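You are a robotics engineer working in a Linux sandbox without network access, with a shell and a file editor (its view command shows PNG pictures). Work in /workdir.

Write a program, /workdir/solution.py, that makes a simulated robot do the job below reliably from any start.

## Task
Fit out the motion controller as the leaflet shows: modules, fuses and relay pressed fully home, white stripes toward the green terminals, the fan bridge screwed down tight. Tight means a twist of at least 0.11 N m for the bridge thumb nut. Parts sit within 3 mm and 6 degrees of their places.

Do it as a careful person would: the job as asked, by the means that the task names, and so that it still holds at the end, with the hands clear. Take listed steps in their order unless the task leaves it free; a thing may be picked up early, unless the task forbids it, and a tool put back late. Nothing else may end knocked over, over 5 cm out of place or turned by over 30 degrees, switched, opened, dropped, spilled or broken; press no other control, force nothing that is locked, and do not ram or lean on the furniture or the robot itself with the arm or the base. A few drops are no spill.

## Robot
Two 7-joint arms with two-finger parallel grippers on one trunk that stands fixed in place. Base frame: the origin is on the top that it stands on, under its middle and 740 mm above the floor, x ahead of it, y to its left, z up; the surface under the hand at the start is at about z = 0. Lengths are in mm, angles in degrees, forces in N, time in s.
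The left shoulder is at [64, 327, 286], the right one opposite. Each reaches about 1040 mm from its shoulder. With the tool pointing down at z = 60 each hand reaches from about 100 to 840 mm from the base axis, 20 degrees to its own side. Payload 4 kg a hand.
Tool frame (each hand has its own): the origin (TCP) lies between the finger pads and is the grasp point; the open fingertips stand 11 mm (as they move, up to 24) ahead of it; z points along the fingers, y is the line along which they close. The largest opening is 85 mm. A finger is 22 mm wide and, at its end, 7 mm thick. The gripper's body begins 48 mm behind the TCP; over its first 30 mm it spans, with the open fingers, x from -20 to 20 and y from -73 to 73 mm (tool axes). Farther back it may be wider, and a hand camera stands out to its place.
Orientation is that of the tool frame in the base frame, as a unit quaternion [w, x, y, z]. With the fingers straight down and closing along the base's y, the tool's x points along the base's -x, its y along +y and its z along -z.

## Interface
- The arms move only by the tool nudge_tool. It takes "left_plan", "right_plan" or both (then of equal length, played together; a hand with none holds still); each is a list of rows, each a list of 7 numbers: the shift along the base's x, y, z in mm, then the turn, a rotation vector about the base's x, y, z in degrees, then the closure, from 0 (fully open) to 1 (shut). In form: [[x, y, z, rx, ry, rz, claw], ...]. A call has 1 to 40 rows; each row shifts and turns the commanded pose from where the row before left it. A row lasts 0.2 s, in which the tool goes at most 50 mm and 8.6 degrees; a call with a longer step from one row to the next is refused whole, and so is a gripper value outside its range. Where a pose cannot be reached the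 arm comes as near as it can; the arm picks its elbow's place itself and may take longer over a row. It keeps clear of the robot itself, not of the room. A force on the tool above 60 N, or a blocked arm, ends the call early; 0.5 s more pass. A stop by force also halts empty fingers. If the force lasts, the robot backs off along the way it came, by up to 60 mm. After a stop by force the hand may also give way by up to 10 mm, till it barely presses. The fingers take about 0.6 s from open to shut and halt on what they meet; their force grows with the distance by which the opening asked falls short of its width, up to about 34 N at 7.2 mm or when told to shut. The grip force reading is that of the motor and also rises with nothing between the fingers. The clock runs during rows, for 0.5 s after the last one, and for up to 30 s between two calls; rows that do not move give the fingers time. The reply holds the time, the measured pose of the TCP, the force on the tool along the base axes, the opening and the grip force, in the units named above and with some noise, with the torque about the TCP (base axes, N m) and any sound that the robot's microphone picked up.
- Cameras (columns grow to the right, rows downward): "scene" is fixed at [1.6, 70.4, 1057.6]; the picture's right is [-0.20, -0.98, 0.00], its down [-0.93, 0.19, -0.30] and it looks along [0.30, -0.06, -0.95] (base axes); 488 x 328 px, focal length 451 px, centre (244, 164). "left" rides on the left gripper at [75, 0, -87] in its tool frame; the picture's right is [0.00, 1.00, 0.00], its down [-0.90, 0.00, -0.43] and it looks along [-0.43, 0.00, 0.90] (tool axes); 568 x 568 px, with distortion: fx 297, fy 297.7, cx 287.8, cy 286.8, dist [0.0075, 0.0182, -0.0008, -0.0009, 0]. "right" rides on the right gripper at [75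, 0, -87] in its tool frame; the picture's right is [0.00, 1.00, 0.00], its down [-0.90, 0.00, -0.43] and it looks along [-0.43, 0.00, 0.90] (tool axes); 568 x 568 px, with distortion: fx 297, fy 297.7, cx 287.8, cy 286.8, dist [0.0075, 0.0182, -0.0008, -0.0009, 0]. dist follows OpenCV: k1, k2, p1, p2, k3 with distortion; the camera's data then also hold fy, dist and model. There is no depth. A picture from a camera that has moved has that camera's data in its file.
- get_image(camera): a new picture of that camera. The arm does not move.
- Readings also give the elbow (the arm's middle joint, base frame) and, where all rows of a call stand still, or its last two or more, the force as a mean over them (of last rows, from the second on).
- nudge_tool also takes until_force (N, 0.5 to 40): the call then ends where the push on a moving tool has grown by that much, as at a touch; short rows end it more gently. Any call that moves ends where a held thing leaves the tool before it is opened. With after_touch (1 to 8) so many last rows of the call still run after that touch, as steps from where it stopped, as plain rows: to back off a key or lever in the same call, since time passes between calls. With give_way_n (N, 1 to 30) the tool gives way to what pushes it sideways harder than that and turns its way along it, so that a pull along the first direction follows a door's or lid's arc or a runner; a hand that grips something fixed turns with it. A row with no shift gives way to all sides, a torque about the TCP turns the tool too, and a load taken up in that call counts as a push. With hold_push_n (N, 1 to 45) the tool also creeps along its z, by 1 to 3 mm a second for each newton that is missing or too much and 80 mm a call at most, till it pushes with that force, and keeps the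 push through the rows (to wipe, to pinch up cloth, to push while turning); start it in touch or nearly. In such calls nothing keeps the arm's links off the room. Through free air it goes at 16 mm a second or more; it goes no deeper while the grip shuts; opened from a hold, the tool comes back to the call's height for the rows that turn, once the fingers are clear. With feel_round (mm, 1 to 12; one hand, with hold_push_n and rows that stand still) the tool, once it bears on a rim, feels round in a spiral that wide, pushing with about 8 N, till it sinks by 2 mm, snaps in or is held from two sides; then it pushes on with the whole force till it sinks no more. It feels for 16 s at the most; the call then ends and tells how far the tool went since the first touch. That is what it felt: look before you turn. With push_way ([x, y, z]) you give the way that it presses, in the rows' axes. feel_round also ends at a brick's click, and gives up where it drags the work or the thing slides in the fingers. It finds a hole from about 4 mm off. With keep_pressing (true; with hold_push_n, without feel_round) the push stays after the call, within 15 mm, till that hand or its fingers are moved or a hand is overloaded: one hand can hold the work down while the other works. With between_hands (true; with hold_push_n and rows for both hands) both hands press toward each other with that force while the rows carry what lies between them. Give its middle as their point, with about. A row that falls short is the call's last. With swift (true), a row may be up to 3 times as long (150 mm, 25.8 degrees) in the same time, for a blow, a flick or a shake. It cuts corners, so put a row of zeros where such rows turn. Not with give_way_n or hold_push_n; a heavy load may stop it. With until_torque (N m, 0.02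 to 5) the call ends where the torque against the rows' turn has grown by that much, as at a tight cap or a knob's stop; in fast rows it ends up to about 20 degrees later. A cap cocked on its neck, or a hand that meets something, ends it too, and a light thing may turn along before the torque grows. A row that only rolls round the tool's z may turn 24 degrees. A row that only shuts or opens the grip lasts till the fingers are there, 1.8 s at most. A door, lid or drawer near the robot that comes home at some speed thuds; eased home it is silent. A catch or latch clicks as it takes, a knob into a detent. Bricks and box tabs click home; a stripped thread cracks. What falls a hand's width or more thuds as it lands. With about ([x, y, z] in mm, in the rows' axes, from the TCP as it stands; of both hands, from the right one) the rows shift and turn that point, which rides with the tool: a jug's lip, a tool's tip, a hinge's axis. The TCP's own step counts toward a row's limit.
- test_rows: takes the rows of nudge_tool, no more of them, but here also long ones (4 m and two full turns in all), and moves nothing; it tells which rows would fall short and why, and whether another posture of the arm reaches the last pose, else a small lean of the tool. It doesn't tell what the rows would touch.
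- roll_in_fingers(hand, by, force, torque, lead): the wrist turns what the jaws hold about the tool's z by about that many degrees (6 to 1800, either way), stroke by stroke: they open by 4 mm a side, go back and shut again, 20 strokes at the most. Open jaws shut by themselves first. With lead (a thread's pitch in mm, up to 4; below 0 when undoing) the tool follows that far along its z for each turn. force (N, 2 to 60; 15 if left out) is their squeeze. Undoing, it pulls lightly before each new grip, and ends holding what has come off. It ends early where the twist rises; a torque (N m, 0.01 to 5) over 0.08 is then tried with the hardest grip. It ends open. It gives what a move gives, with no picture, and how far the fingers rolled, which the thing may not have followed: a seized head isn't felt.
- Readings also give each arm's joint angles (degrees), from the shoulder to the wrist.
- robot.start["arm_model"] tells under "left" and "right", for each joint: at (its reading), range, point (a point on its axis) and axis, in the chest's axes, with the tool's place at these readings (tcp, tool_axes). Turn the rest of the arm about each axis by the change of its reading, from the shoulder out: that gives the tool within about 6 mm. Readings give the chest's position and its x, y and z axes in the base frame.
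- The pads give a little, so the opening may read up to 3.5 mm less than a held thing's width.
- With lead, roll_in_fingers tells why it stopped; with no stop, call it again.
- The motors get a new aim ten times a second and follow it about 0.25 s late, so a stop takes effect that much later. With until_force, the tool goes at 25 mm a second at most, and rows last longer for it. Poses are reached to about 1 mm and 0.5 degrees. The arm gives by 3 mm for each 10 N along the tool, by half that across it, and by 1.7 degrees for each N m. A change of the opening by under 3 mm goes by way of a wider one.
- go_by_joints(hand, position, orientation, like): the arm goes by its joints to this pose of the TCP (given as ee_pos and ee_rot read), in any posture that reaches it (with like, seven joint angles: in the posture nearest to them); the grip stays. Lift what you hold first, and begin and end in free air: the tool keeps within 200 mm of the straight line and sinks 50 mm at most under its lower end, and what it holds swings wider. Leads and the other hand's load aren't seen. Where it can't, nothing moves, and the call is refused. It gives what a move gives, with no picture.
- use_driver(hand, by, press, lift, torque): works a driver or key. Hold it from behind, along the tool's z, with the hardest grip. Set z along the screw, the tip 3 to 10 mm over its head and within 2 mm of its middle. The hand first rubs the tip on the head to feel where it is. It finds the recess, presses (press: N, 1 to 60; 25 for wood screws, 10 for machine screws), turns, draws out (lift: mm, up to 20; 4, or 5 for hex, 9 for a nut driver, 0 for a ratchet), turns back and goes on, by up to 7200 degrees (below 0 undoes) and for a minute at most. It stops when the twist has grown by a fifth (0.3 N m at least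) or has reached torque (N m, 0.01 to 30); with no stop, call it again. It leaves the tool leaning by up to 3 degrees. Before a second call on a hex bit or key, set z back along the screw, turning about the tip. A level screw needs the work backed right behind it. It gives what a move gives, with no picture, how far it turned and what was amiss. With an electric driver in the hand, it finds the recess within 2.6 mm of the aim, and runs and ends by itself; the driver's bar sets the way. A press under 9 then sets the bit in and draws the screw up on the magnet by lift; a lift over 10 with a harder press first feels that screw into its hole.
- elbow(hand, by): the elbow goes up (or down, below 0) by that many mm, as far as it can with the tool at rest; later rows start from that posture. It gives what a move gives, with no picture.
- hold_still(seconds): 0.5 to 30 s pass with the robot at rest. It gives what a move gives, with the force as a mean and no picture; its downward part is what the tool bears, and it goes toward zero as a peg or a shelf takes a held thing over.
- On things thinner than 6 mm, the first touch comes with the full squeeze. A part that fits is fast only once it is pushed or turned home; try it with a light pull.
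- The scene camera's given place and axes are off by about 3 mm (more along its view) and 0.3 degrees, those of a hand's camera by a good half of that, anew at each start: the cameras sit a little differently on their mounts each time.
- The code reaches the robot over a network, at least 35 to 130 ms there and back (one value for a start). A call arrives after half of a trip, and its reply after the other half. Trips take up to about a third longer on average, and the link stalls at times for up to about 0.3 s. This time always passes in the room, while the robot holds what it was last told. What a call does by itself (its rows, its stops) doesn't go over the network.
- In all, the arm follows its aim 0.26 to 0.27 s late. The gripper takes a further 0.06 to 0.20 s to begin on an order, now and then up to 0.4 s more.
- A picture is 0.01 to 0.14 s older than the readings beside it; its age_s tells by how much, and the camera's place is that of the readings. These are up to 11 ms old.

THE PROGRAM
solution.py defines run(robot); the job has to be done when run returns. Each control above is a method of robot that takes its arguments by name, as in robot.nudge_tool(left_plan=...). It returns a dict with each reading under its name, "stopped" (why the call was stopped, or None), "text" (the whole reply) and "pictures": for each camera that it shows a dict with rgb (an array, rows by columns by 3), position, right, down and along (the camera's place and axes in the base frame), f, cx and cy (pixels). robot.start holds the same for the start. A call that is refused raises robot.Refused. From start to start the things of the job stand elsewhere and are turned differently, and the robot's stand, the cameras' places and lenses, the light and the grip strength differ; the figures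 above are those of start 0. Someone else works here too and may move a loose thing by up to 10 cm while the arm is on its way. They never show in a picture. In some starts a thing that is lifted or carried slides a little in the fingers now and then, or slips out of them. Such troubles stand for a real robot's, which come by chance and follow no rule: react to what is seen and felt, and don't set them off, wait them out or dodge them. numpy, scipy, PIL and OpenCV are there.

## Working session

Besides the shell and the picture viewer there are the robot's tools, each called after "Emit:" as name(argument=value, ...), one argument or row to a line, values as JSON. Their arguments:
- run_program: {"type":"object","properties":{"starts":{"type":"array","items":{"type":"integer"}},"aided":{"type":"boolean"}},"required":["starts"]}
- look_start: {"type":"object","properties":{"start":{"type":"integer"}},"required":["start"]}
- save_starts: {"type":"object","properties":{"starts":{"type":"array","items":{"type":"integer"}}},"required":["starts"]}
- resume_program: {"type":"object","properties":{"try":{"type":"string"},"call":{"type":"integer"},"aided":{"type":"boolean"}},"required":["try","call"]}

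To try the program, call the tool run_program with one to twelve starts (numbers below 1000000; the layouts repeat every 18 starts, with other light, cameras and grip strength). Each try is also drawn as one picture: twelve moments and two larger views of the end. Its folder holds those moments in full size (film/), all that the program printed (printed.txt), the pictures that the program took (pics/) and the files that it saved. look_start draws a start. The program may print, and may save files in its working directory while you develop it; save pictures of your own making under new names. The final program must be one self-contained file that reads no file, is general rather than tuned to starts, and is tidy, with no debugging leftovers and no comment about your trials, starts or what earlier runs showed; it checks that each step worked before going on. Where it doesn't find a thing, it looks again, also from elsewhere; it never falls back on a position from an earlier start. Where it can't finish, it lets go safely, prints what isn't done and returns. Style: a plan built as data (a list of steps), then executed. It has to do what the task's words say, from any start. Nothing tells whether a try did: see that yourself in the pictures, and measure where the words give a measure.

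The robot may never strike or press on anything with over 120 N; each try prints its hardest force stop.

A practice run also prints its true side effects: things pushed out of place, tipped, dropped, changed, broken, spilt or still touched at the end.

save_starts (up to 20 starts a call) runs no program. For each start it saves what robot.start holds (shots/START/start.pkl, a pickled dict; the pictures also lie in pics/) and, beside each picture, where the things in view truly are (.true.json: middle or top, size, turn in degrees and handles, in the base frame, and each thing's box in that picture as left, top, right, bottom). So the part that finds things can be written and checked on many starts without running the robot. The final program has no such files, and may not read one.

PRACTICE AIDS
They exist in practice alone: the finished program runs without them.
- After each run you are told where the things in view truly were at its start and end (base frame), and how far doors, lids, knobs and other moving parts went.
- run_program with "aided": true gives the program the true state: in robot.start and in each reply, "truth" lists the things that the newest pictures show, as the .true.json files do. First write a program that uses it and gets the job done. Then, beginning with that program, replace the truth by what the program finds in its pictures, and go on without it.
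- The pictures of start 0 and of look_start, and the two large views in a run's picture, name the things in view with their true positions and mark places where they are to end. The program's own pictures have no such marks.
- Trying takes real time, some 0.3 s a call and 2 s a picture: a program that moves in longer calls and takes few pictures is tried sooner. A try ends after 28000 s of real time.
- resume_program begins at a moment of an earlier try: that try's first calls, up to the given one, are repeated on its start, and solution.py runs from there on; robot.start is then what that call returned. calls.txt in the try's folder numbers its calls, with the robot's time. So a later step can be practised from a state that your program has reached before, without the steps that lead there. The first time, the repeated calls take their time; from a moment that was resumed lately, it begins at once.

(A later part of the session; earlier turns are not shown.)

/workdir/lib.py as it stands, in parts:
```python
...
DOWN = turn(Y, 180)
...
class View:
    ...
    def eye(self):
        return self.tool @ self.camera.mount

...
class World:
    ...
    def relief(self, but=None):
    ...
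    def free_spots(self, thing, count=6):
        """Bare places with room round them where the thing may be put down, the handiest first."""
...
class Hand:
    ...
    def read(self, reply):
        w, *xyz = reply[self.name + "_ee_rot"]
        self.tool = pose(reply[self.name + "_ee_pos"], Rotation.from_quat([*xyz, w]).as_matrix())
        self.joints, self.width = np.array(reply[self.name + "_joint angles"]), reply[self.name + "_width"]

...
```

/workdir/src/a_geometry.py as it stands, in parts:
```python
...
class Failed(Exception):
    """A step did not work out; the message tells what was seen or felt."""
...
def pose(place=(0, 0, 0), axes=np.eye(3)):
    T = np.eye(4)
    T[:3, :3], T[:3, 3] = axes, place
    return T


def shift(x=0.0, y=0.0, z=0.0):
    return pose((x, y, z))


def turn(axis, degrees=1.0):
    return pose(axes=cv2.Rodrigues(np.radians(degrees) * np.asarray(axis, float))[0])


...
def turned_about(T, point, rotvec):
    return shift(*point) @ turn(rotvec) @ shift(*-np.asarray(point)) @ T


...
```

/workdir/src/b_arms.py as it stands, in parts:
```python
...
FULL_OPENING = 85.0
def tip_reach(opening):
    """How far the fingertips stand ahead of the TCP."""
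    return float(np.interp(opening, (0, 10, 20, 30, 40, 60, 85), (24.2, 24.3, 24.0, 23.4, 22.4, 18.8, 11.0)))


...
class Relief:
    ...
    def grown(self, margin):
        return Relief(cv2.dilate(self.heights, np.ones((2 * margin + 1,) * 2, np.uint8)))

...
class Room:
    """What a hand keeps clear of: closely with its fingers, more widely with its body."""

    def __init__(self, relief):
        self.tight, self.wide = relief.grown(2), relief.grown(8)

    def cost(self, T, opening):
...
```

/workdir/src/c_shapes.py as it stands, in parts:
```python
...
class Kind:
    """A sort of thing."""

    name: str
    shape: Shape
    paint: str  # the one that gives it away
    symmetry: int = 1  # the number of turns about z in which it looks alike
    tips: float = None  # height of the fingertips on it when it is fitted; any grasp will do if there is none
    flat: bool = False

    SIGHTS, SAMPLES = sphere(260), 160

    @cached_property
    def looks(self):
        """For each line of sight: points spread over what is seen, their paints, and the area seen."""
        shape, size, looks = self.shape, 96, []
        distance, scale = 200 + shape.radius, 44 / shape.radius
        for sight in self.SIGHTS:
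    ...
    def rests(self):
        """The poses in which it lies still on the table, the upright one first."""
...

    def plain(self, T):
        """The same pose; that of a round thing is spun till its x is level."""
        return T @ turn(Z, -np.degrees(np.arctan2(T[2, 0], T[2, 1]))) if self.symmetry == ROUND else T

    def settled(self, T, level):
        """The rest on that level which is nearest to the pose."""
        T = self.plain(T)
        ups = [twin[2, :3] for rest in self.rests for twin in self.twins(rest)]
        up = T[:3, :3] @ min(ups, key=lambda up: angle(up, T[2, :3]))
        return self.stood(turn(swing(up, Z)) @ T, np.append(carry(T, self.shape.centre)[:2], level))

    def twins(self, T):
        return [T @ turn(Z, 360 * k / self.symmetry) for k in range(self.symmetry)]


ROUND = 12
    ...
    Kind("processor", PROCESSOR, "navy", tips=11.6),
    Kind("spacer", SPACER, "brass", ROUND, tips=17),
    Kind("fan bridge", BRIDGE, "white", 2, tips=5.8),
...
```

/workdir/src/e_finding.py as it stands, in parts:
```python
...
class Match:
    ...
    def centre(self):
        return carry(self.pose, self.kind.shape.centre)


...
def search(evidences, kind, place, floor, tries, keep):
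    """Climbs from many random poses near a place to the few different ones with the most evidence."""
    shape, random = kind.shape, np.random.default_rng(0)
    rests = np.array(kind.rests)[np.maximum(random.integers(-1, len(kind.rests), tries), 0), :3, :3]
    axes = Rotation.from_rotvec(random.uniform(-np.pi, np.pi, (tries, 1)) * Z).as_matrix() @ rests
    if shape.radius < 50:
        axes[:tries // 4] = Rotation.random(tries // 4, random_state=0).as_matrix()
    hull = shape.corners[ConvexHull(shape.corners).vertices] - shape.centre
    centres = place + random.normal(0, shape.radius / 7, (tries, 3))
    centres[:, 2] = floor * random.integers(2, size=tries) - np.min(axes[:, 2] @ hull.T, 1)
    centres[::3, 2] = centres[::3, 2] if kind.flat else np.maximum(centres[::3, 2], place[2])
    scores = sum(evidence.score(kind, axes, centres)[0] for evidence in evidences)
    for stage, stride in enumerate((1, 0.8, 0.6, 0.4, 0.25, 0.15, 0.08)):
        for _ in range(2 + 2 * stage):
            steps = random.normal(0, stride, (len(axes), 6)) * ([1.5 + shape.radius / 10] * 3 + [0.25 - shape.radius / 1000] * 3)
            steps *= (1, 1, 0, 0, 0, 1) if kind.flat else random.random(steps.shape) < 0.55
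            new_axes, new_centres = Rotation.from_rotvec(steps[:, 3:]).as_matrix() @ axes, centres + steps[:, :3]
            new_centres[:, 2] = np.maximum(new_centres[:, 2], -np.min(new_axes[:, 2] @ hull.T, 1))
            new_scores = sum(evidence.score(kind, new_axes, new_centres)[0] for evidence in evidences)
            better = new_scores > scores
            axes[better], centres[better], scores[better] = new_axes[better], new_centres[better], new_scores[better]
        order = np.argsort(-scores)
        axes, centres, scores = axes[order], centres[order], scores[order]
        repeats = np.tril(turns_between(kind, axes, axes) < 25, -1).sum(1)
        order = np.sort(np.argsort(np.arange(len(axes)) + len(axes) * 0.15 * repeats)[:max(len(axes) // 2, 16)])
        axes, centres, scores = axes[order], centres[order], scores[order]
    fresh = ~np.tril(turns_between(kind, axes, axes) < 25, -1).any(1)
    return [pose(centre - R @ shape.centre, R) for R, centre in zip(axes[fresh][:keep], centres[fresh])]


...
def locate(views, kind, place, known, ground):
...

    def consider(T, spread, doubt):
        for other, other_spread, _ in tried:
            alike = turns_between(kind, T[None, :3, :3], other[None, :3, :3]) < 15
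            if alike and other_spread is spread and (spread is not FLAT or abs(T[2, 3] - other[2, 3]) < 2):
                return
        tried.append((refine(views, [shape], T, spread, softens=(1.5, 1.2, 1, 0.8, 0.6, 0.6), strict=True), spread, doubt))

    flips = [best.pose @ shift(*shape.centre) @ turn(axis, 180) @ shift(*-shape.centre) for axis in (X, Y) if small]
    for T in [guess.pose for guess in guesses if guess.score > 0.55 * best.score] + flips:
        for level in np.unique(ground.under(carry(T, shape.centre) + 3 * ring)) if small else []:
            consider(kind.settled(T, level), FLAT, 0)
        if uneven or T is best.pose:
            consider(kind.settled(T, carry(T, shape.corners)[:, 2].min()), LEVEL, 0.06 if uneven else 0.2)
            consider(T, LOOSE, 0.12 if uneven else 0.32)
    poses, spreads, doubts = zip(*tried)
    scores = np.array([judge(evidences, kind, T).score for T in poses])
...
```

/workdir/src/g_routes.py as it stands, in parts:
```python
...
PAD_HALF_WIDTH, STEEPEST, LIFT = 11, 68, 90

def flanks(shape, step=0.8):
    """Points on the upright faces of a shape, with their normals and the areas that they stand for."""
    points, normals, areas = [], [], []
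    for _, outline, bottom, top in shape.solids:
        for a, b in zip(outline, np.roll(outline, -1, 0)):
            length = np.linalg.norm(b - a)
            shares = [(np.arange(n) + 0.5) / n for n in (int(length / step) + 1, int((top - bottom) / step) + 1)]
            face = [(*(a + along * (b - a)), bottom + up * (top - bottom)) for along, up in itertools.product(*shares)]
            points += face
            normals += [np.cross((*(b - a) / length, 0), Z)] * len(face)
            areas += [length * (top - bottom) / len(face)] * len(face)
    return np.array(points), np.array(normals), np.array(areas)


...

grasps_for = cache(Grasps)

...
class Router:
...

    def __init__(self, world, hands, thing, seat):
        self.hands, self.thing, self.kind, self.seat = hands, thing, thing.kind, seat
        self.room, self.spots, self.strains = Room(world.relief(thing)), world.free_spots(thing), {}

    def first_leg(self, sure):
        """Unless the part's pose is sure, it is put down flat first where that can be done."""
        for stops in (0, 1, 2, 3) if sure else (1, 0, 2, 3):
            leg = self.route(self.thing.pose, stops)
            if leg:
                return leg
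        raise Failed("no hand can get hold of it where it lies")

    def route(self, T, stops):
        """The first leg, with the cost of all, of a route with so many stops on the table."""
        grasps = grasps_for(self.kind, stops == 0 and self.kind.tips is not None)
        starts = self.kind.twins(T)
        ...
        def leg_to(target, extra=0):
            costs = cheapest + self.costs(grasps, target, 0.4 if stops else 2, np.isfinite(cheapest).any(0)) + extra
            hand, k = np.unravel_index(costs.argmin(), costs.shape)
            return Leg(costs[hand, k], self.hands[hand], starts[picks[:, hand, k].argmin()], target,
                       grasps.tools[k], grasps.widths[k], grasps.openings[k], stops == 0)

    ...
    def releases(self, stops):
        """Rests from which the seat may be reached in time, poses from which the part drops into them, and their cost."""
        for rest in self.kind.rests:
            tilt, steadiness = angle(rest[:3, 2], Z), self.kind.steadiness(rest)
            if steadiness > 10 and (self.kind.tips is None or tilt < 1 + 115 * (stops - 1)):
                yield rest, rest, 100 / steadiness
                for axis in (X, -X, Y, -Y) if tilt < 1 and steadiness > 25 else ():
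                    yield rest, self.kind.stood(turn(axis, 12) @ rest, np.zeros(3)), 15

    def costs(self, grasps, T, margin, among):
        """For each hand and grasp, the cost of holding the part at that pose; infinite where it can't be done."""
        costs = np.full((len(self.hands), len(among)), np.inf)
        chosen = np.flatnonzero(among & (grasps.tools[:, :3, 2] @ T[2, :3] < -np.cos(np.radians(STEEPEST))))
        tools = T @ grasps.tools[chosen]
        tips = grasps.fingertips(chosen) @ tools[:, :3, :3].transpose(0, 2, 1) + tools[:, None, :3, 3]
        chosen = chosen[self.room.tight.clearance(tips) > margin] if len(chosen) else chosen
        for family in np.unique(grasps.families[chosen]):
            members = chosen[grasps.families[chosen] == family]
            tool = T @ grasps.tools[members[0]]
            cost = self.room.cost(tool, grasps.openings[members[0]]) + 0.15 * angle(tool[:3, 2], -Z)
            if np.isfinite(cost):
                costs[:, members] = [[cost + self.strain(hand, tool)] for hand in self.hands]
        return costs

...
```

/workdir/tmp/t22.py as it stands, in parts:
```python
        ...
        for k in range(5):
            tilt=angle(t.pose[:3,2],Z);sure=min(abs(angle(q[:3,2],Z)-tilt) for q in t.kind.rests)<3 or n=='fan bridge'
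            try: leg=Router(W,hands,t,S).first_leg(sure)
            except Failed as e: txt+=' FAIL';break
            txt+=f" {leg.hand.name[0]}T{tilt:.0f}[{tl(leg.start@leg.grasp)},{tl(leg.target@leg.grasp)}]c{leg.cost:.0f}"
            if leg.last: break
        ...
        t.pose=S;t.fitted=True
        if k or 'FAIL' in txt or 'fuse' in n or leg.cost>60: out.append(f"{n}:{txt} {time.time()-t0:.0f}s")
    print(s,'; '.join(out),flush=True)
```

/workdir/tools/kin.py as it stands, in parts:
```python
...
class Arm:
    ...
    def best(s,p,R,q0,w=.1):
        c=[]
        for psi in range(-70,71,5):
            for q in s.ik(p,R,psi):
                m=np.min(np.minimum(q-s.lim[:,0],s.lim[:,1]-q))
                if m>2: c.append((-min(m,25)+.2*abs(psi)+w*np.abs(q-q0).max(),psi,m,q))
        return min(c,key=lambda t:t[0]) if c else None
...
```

View /workdir/tmp/m.png

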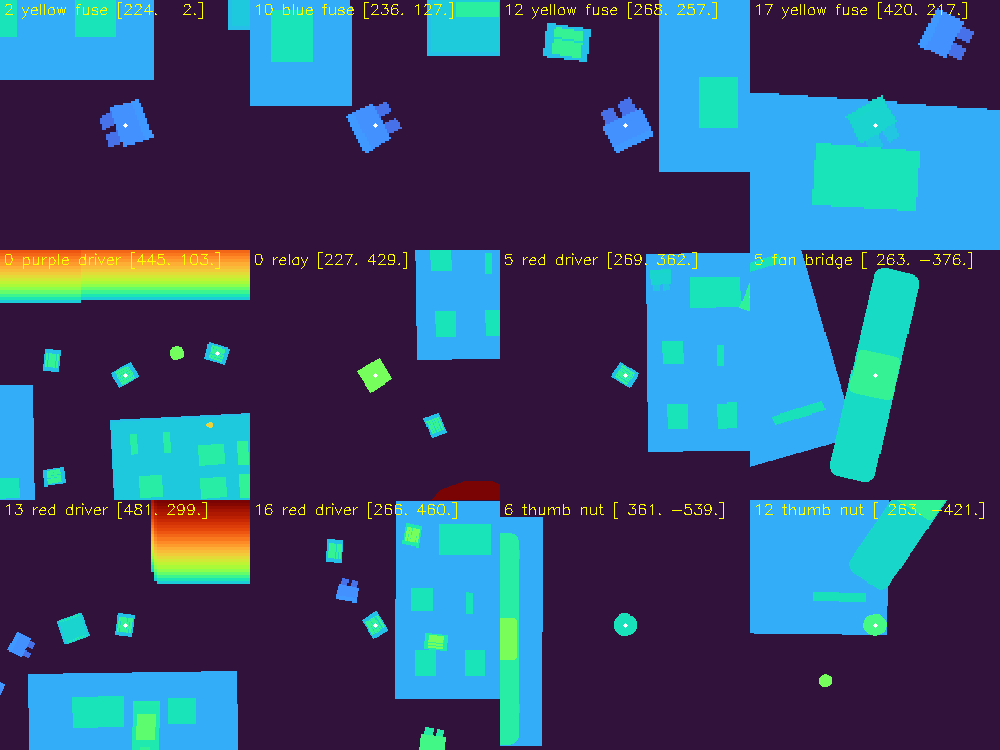

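```bash
cd /workdir; python3 - <<'E'
p='src/c_shapes.py';s=open(p).read()
s=s.replace('''    flat: bool = False
''','''    reversible: bool = False  # the same at both ends
    flat: bool = False
''')
s=s.replace('ROUND, tips=17)','ROUND, tips=17, reversible=True)')
s=s.replace('''        """The same pose; that of a round thing is spun till its x is level."""
        return T @''','''        """The same pose, but with the right end up and, for a round thing, spun till its x is level."""
        T = self.flipped(T, X) if self.reversible and T[2, 2] < 0 else T
        return T @''')
s=s.replace('''    def plain(self, T):''','''    def flipped(self, T, axis):
        return T @ turned_about(np.eye(4), self.shape.centre, 180 * axis)

    def plain(self, T):''')
s=s.replace('''        """The rest on that level which is nearest to the pose."""
        T = self.plain(T)
        ups = [twin[2, :3] for rest in self.rests for twin in self.twins(rest)]''','''        """The pose on that level, upright or at rest, that is nearest to this one."""
        T = self.plain(T)
        ups = [Z] + [twin[2, :3] for rest in self.rests for twin in self.twins(rest)]''')
open(p,'w').write(s)
p='src/e_finding.py';s=open(p).read()
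s=s.replace("rests = np.array(kind.rests)[np.maximum(random.integers(-1, len(kind.rests), tries), 0), :3, :3]","rests = random.choice([np.eye(4)] + kind.rests, tries)[:, :3, :3]")
s=s.replace("flips = [best.pose @ shift(*shape.centre) @ turn(axis, 180) @ shift(*-shape.centre) for axis in (X, Y) if small]","flips = [kind.flipped(best.pose, axis) for axis in (X, Y) if small]")
open(p,'w').write(s)
p='src/b_arms.py';s=open(p).read()
s=s.replace('''    def __init__(self, relief):
        self.tight, self.wide = relief.grown(2), relief.grown(8)
''','''    def __init__(self, relief, margin=2):
        self.tight, self.wide = relief.grown(margin), relief.grown(4 * margin)
''')
open(p,'w').write(s)
p='src/g_routes.py';s=open(p).read()
a=s.index('def flanks');b=s.index('grasps_for = cache')
s=s[:a]+'''def surface(shape, step=0.8):
    """Points on the four-cornered faces of a shape, with their normals and the areas that they stand for."""
    points, normals, areas = [], [], []
    for face, normal in zip(shape.faces, shape.normals):
        if len(face) == 4:
            sides = shape.corners[face[[1, 3]]] - shape.corners[face[0]]
            lengths = np.linalg.norm(sides, axis=1)
            shares = np.array(list(itertools.product(*[(np.arange(n) + 0.5) / n for n in np.ceil(lengths / step)])))
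            points += list(shape.corners[face[0]] + shares @ sides)
            normals += [normal] * len(shares)
            areas += [lengths.prod() / len(shares)] * len(shares)
    return np.array(points), np.array(normals), np.array(areas)


class Grasps:
    """Ways to pinch a kind of thing, the best first: tool poses in its frame. Those of a family have the same axes."""

    def __init__(self, kind, from_above):
        shape, rows = kind.shape, []
        points, normals, areas = surface(shape)
        lines = [(turn(Z, 90), 0)] + [(turn(Z, 0), 3)] * (kind.symmetry != ROUND) + [(turn(X, 90), 10)] * (kind.tips is None)
        for family, ((line, extra), lean) in enumerate(itertools.product(lines, (0,) if from_above else range(0, 360, 10))):
            axes = (line @ turn(Y, lean) @ DOWN)[:3, :3]
            faces = np.abs(normals @ axes[:, 1]) > 0.3
            across, aside, deep = ((points[faces] - shape.centre) @ axes).T
            depths = np.arange(deep.min() + 3, min(deep.max() + 2, deep.min() + 30))
            depths = np.array([shape.centre[2] - kind.tips]) if from_above else depths
            for offset in (0,) if from_above else range(-15, 16, 3):
                margins = np.minimum(PAD_HALF_WIDTH - np.abs(across - offset), depths[:, None] - deep)
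                halves = np.max(np.abs(aside) * (margins > -1.2), 1)
                patches = np.minimum(*[((margins > 0.5) & (side * aside > halves[:, None] - 0.35)) @ areas[faces] for side in (-1, 1)])
                for depth, half, patch in zip(depths, halves, patches):
                    span = 2 * (half if from_above else np.abs(aside).max())
                    if patch > 3.5 and span < FULL_OPENING - 8:
                        tool = pose(shape.centre, axes) @ shift(offset, 0, depth - tip_reach(2 * half))
                        cost = extra + 70 / np.sqrt(patch) + 0.02 * offset ** 2
                        rows += [(cost, 2 * family + k, tool * (sign, sign, 1, 1), 2 * half, span) for k, sign in enumerate((1, -1))]
        rows.sort(key=lambda row: row[0])
        self.costs, self.families, self.tools, self.widths, self.spans = (np.array(column) for column in zip(*rows))
        self.reaches = np.array([tip_reach(width) for width in self.widths])

    def fingertips(self, chosen, play):
        """Points on what the ends of the fingers sweep as they close from that far off the part, in the tool frame."""
        across, out, back = np.array([(x, y, z) for x in np.linspace(-1, 1, 7) for y in np.linspace(0, 1, 4)
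                                      for z in (0, 6, 12) if z == 0 or abs(x) == 1]).T
        inner, outer = self.widths[chosen, None] / 2, self.spans[chosen, None] / 2 + play + 7.5
        finger = np.broadcast_arrays(across * PAD_HALF_WIDTH, inner + out * (outer - inner), self.reaches[chosen, None] - back)
        return np.concatenate([np.stack(finger, 2) * (1, side, 1) for side in (-1, 1)], 1)


'''+s[b:]
s=s.replace('''    def __init__(self, world, hands, thing, seat):
        self.hands, self.thing, self.kind, self.seat = hands, thing, thing.kind, seat
        self.room, self.spots, self.strains = Room(world.relief(thing)), world.free_spots(thing), {}

    def first_leg(self, sure):
        """Unless the part's pose is sure, it is put down flat first where that can be done."""
        for stops in (0, 1, 2, 3) if sure else (1, 0, 2, 3):
            leg = self.route(self.thing.pose, stops)
            if leg:
                return leg
        raise Failed("no hand can get hold of it where it lies")
''','''    def __init__(self, world, hands, thing, seat):
        self.hands, self.thing, self.kind, self.seat = hands, thing, thing.kind, seat
        self.relief, self.spots, self.strains = world.relief(thing), world.free_spots(thing), {}
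        self.room = self.play = None

    def first_leg(self, numbers_of_stops):
        """Tries routes with wide margins first, then with narrow ones."""
        for margin in (2, 1):
            self.room, self.play = Room(self.relief, margin), 2 * margin
            for stops in numbers_of_stops:
                leg = self.route(self.thing.pose, stops)
                if leg:
                    return leg
        raise Failed("no hand can get hold of it where it lies")
''')
s=s.replace("grasps.widths[k], grasps.openings[k], stops == 0)","grasps.widths[k], grasps.spans[k] + 2 * self.play, stops == 0)")
s=s.replace("if steadiness > 10 and (self.kind.tips is None or tilt < 1 + 115 * (stops - 1)):","if rest is self.kind.rests[0] or (steadiness > 10 and tilt < 115 * (stops - 1)):")
s=s.replace("grasps.fingertips(chosen) @","grasps.fingertips(chosen, self.play) @").replace("grasps.openings[members[0]])","grasps.spans[members[0]] + 2 * self.play)")
open(p,'w').write(s)
p='tmp/t22.py';s=open(p).read()
s=s.replace("first_leg(sure)","first_leg((0,1,2,3) if sure else (1,0,2,3))").replace("t=c[0];","t=c[0];t.pose=t.kind.plain(t.pose);").replace("for q in t.kind.rests)<3","for q in t.kind.rests+[np.eye(4)])<4")
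s=s.replace("c{leg.cost:.0f}\"","c{leg.cost:.0f}\"+('z' if abs(leg.grasp[2,1])>.9 else '')+('!' if leg.opening-leg.width<4.5 else '')").replace("if k or 'FAIL' in txt or 'fuse' in n or leg.cost>60:","if 'FAIL' in txt or 'fuse' in n or leg.cost>60 or k>1:")
s+="import resource;print(resource.getrusage(0).ru_maxrss//1024,'MB')\n"
open(p,'w').write(s)
E
tools/build.sh; export OMP_NUM_THREADS=1; (timeout 560 python3 tmp/t22.py 0 2 3 4 5 6 > tmp/a.txt 2>&1 &); timeout 560 python3 tmp/t22.py 9 10 12 13 16 17 > tmp/b.txt 2>&1; sleep 15; cat tmp/a.txt tmp/b.txt
```

```text
0 blue fuse: rT87[57,-30]c48 2s; yellow fuse: lT87[-37,50]c43 3s
2 blue fuse: lT87[-3,-3]c68@390,294 rT87[57,-30]c51 4s; yellow fuse: rT87[-3,-3]c88@282,291 lT87[57,-30]c49 3s; relay: lT90[0,0]c49@420,294 lT90[-30,60]c39@417,294 lT0[0,0]c8 5s; thumb nut: rT179[-30,60]c105@390,-561 rT90[-40,50]c52@390,-561 rT0[0,0]c14 9s
3 red driver: rT180[-20,52]c95@420,303 lT108[-38,58]c65@420,303 lT0[0,0]c10 6s; blue fuse: lT87[-3,-3]c67@420,303 rT87[57,-30]c46 3s; yellow fuse: rT87[17,17]c72@285,351 rT87[57,-30]c46 4s; relay: lT68[12,-10]c62@420,303 lT90[-30,60]c46@420,303 lT0[0,0]c8 3s
4 blue fuse: lT87[-3,-3]c57@390,192 lT87[57,-30]c39 5s; yellow fuse: lT87[-37,50]c41 1s
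5 blue fuse: lT87[-7,-7]c92@273,444 lT87[67,-20]c69 11s; yellow fuse: lT87[57,-30]c55 1s
6 blue fuse: lT87[-37,50]c46 1s; yellow fuse: lT1[-1,0]c14 2s
261 MB
9 purple driver: rT97[-7,-7]c89@378,291 rT97[57,-40]c65@378,291 lT0[0,0]c13 10s; blue fuse: lT87[-37,50]c44 3s; yellow fuse: rT87[-37,50]c43 3s; radio: rT180[-20,53]c112@291,294 lT107[-37,58]c75@294,294 rT0[0,0]c11 10s; thumb nut: rT179[-40,50]c105@387,-564 rT90[-40,50]c54@387,-564 rT0[0,0]c14 13s
10 purple driver: lT180[-20,52]c100@420,444 lT108[-38,58]c62@417,444 lT0[0,0]c12 6s; blue fuse: rT87[7,7]c84!@171,72 rT87[57,-30]c52 5s; yellow fuse: rT87[47,-40]c73 1s
12 blue fuse: lT87[-7,-7]c66@369,342 rT87[57,-30]c46 4s; yellow fuse: FAIL 2s; relay: rT90[10,10]c63@282,342 rT90[50,-40]c48@354,342 lT0[0,0]c11 7s
13 blue fuse: lT87[-3,-3]c99@420,534 rT87[47,-40]c81 5s; yellow fuse: lT87[47,-40]c55 1s; radio: lT180[-20,53]c105@420,495 lT107[-37,58]c69@417,495 lT0[0,0]c10 5s
16 blue fuse: rT87[3,3]c61@507,-87 rT87[67,-20]c42 10s; yellow fuse: lT87[-3,-3]c66@375,543 lT87[57,-30]c45 4s; relay: lT90[40,40]c89@420,597 lT90[60,-30]c53@399,540 lT0[0,0]c18 5s
17 blue fuse: lT87[57,-30]c46 1s; yellow fuse: lT87[-3,-3]c68!@444,387 rT87[57,-30]c42 5s
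279 MB
```

```bash
cd /workdir && ls . src tools tmp | head -120 && wc -l src/*.py && cat tools/build.sh && cat src/a_geometry.py src/b_arms.py
```

```text
.:
__pycache__
lib.py
pics
runs
shots
solution.py
src
start0
tmp
tools

src:
a_geometry.py
b_arms.py
c_shapes.py
d_vision.py
e_finding.py
f_world.py
g_routes.py
h_hands.py

tmp:
a.txt
b.txt
cal.pkl
collect.py
e1.py
e2.py
e3.py
e4.py
exact0.pkl
exact10.pkl
exact12.pkl
exact13.pkl
exact16.pkl
exact17.pkl
exact2.pkl
exact3.pkl
exact4.pkl
exact5.pkl
exact6.pkl
exact9.pkl
fblue.png
found0.pkl
found10.pkl
found12.pkl
found13.pkl
found16.pkl
found17.pkl
found2.pkl
found3.pkl
found4.pkl
found5.pkl
found6.pkl
found9.pkl
fyellow.png
m.png
m2.png
m3.png
px0.pkl
px1.pkl
ra.pkl
rb.pkl
rig0.py
rig1.py
src_v0
t1.py
t10.py
t11.py
t12.py
t13.py
t14.py
t15.py
t16.py
t17.py
t18.py
t19.py
t2.py
t20.py
t21.py
t22.py
t23.py
t3.py
t4.py
t5.py
t6.py
t7.py
t8.py
t9.py
traya.png
trayb.png
v.py

tools:
__pycache__
ba.py
build.sh
data.py
dev.py
kin.py
montage.py
   83 src/a_geometry.py
  149 src/b_arms.py
  239 src/c_shapes.py
  246 src/d_vision.py
  296 src/e_finding.py
   86 src/f_world.py
  163 src/g_routes.py
   96 src/h_hands.py
 1358 total
#!/bin/bash
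cd /workdir; cat src/[a-z]_*.py > lib.py
"""Fits out the motion controller: drivers, relay, fuses, modules, spacers, fan bridge and thumb nuts.

Lengths are in mm, angles in degrees, forces in N. Poses are 4 x 4 matrices.
"""
import copy
import itertools
from dataclasses import dataclass, field, replace
from functools import cache, cached_property

import cv2
import numpy as np
from scipy.spatial import ConvexHull
from scipy.spatial.transform import Rotation

cv2.setNumThreads(1)
HANDS = ("left", "right")
X, Y, Z = np.eye(3)


class Failed(Exception):
    """A step did not work out; the message tells what was seen or felt."""


# ---------------------------------------------------------------- geometry

def unit(v):
    return v / np.linalg.norm(v, axis=-1, keepdims=True)


def pose(place=(0, 0, 0), axes=np.eye(3)):
    T = np.eye(4)
    T[:3, :3], T[:3, 3] = axes, place
    return T


def shift(x=0.0, y=0.0, z=0.0):
    return pose((x, y, z))


def turn(axis, degrees=1.0):
    return pose(axes=cv2.Rodrigues(np.radians(degrees) * np.asarray(axis, float))[0])


def inv(T):
    return pose(-T[:3, :3].T @ T[:3, 3], T[:3, :3].T)


def carry(T, points):
    return np.asarray(points) @ T[:3, :3].T + T[:3, 3]


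def turned_about(T, point, rotvec):
    return shift(*point) @ turn(rotvec) @ shift(*-np.asarray(point)) @ T


def rotvec(axes):
    return Rotation.from_matrix(axes).as_rotvec(degrees=True)


def angle(a, b):
    return np.degrees(np.arccos(np.clip(np.dot(unit(a), unit(b)), -1, 1)))


def gap(A, B):
    """Distance and angle between two poses."""
    cosine = (np.trace(A[:3, :3].T @ B[:3, :3]) - 1) / 2
    return np.linalg.norm(A[:3, 3] - B[:3, 3]), np.degrees(np.arccos(np.clip(cosine, -1, 1)))


def swing(a, b):
    """The shortest turn from direction a to direction b, as a rotation vector."""
    axis = np.cross(a, b)
    return axis / (np.linalg.norm(axis) + 1e-12) * angle(a, b)


def box_points(low, high, step):
    """Points on the faces of a box."""
    ticks = [np.linspace(a, b, max(2, int(np.ceil((b - a) / step)) + 1)) for a, b in zip(low, high)]
    grid = np.stack(np.meshgrid(*ticks, indexing="ij"), -1).reshape(-1, 3)
    return grid[((grid == low) | (grid == high)).any(1)]


DOWN = turn(Y, 180)


# ---------------------------------------------------------------- arms and what they must keep clear of

FULL_OPENING = 85.0


def tip_reach(opening):
    """How far the fingertips stand ahead of the TCP."""
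    return float(np.interp(opening, (0, 10, 20, 30, 40, 60, 85), (24.2, 24.3, 24.0, 23.4, 22.4, 18.8, 11.0)))


def finger_boxes(opening):
    """Pads, finger backs and knuckles in the tool frame, as (low corner, high corner)."""
    tip, half = tip_reach(opening), opening / 2
    boxes = []
    for width, thick, back, front in ((11, 7.5, 18, 0), (11, 14, 38, 18), (18, 32, 62, 38)):
        boxes.append(((-width, half, tip - back), (width, half + thick, tip - front)))
        boxes.append(((-width, -half - thick, tip - back), (width, -half, tip - front)))
    return boxes


BODY_BOXES = (((-20, -73, -78), (20, 73, -40)), ((-42, -60, -140), (42, 60, -78)), ((40, -25, -125), (100, 25, -78)))
BODY_POINTS = np.vstack([box_points(*box, 12) for box in BODY_BOXES] + [box_points((-48, -48, -360), (48, 48, -140), 24)])


@cache
def finger_points(opening):
    return np.vstack([box_points(*box, 4 if k < 4 else 6) for k, box in enumerate(finger_boxes(opening))])


class Relief:
    """Height of whatever stands on the table, on a grid of 1 mm."""

    CORNER, SIZE = np.array([-150, -850]), (1000, 1700)

    def __init__(self, heights=None):
        self.heights = np.zeros(self.SIZE, np.float32) if heights is None else heights

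    def add(self, shape, T):
        """Raises the outline of each of the shape's solids to its top."""
        for _, outline, *levels in shape.solids:
            points = carry(T, [(*corner, level) for corner in outline for level in levels])
            hull = cv2.convexHull(np.round(points[:, 1::-1] - self.CORNER[::-1]).astype(np.int32))
            col, row, cols, rows = np.maximum(cv2.boundingRect(hull), 0)
            patch = self.heights[row:row + rows, col:col + cols]
            if patch.size:
                mask = cv2.fillConvexPoly(np.zeros(patch.shape, np.uint8), np.int32(hull - (col, row)), 1)
                np.maximum(patch, mask * np.float32(points[:, 2].max()), out=patch)

    def grown(self, margin):
        return Relief(cv2.dilate(self.heights, np.ones((2 * margin + 1,) * 2, np.uint8)))

    def under(self, points):
        cells = np.clip(np.rint(points[..., :2] - self.CORNER).astype(int), 0, np.subtract(self.SIZE, 1))
        return self.heights[cells[..., 0], cells[..., 1]]

    def clearance(self, points):
        return np.min(points[..., 2] - self.under(points), -1)


class Room:
    """What a hand keeps clear of: closely with its fingers, more widely with its body."""

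    def __init__(self, relief, margin=2):
        self.tight, self.wide = relief.grown(margin), relief.grown(4 * margin)

    def cost(self, T, opening):
        """Grows as the hand comes near to things; infinite where it does not fit."""
        body = self.wide.clearance(carry(T, BODY_POINTS))
        fits = body > 4 and self.tight.clearance(carry(T, finger_points(round(opening)))) > 0
        return 120 / body if fits else np.inf

    def headroom(self, T, load=np.zeros((1, 3))):
        """The least height of the open hand and its load over what is under them."""
        return self.wide.clearance(carry(T, np.vstack([BODY_POINTS, finger_points(0)[::3], finger_points(85)[::3], load])))


class Arm:
    """Kinematics of one arm, taken as a ball shoulder, an elbow and a ball wrist."""

    SWIVELS = np.arange(-60, 61, 10)

    def __init__(self, model, chest):
        self.limits = np.array(model["range"])
        points, axes = np.array(model["point"]) + chest, unit(np.array(model["axis"]))
        T, upright_points, upright_axes = np.eye(4), [], []
        for point, axis, reading in zip(points, axes, model["at"]):
            upright_points.append(carry(T, point))
            upright_axes.append(T[:3, :3] @ axis)
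            T = T @ turned_about(np.eye(4), point, -reading * axis)
        tool = T @ pose(np.array(model["tcp"]) + chest, np.array(model["tool_axes"]).T)
        self.signs = np.sign(np.sum(upright_axes, 1))
        self.shoulder = np.append(upright_points[0][:2], upright_points[1][2])
        self.upper, self.fore, self.hand = np.diff([upright_points[k][2] for k in (1, 3, 5)] + [tool[2, 3]])
        self.flange = np.round(tool[:3, :3])

    def forward(self, joints):
        """Tool pose, elbow and wrist."""
        q = np.asarray(joints) * self.signs
        T = shift(*self.shoulder) @ turn(Z, q[0]) @ turn(Y, q[1]) @ turn(Z, q[2]) @ shift(z=self.upper)
        elbow = T[:3, 3]
        T = T @ turn(Y, q[3]) @ shift(z=self.fore)
        return T @ turn(Z, q[4]) @ turn(Y, q[5]) @ turn(Z, q[6]) @ pose(self.hand * Z, self.flange), elbow, T[:3, 3]

    def postures(self, T):
        """Joint angles for each swivel of the elbow and each flip of shoulder and wrist, with their strain."""
        line = T[:3, 3] - self.hand * T[:3, 2] - self.shoulder
        length = np.linalg.norm(line)
        cosine = (length ** 2 - self.upper ** 2 - self.fore ** 2) / (2 * self.upper * self.fore)
        if not -0.81 < cosine < 0.97:
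            return np.zeros((4 * len(self.SWIVELS), 7)), np.full(4 * len(self.SWIVELS), np.inf)
        bend, along = np.degrees(np.arccos(cosine)), line / length
        up = unit(Z - along * along[2])
        foot = (self.upper ** 2 - self.fore ** 2 + length ** 2) / (2 * length)
        swivel = np.radians(self.SWIVELS)[:, None]
        elbow = foot * along + np.sqrt(self.upper ** 2 - foot ** 2) * (np.cos(swivel) * up + np.sin(swivel) * np.cross(along, up))
        upper = elbow / self.upper
        hinge = unit(np.cross(upper, line))
        shoulder = np.stack([np.cross(hinge, upper), hinge, upper], 2)
        wrist = (shoulder @ turn(Y, bend)[:3, :3]).transpose(0, 2, 1) @ T[:3, :3] @ self.flange.T
        joints = np.vstack([np.c_[a, np.full(len(a), bend), b] for a in self.ball(shoulder) for b in self.ball(wrist)])
        joints = (joints * self.signs + 180) % 360 - 180
        room = np.minimum(joints - self.limits[:, 0], self.limits[:, 1] - joints)
        room[:, 3] *= 4
        room[:, 4] = np.minimum(room[:, 4], 145 - np.abs(joints[:, 4]))
        room = room.min(1)
        strain = 2 * np.maximum(25 - room, 0) + 0.25 * np.tile(np.abs(self.SWIVELS), 4)
        strain += np.maximum(20 - np.abs(joints[:, 5]), 0) + 2 * max(42 - bend, 0)
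        return joints, np.where(room > 6, strain, np.inf)

    @staticmethod
    def ball(M):
        a = np.degrees(np.c_[np.arctan2(M[:, 1, 2], M[:, 0, 2]), np.arccos(np.clip(M[:, 2, 2], -1, 1)),
                             np.arctan2(M[:, 2, 1], -M[:, 2, 0])])
        return a, a * (1, -1, 1) + (180, 0, 180)

    def course(self, poses):
        """Postures at the first pose, with their strain when the tool goes on straight through the others."""
        first, strain = self.postures(poses[0])
        last = first
        for T in poses[1:]:
            joints, more = self.postures(T)
            steps = np.abs(last[:, None] - joints[None])
            steps = steps[..., 3:].max(2) + 0.5 * steps[..., :3].max(2) + np.where(np.isfinite(more), 0, 1e3)
            nearest = steps.argmin(1)
            strain = np.where(steps.min(1) < 60, np.maximum(strain, more[nearest]), np.inf)
            last = joints[nearest]
        return first, strain
```

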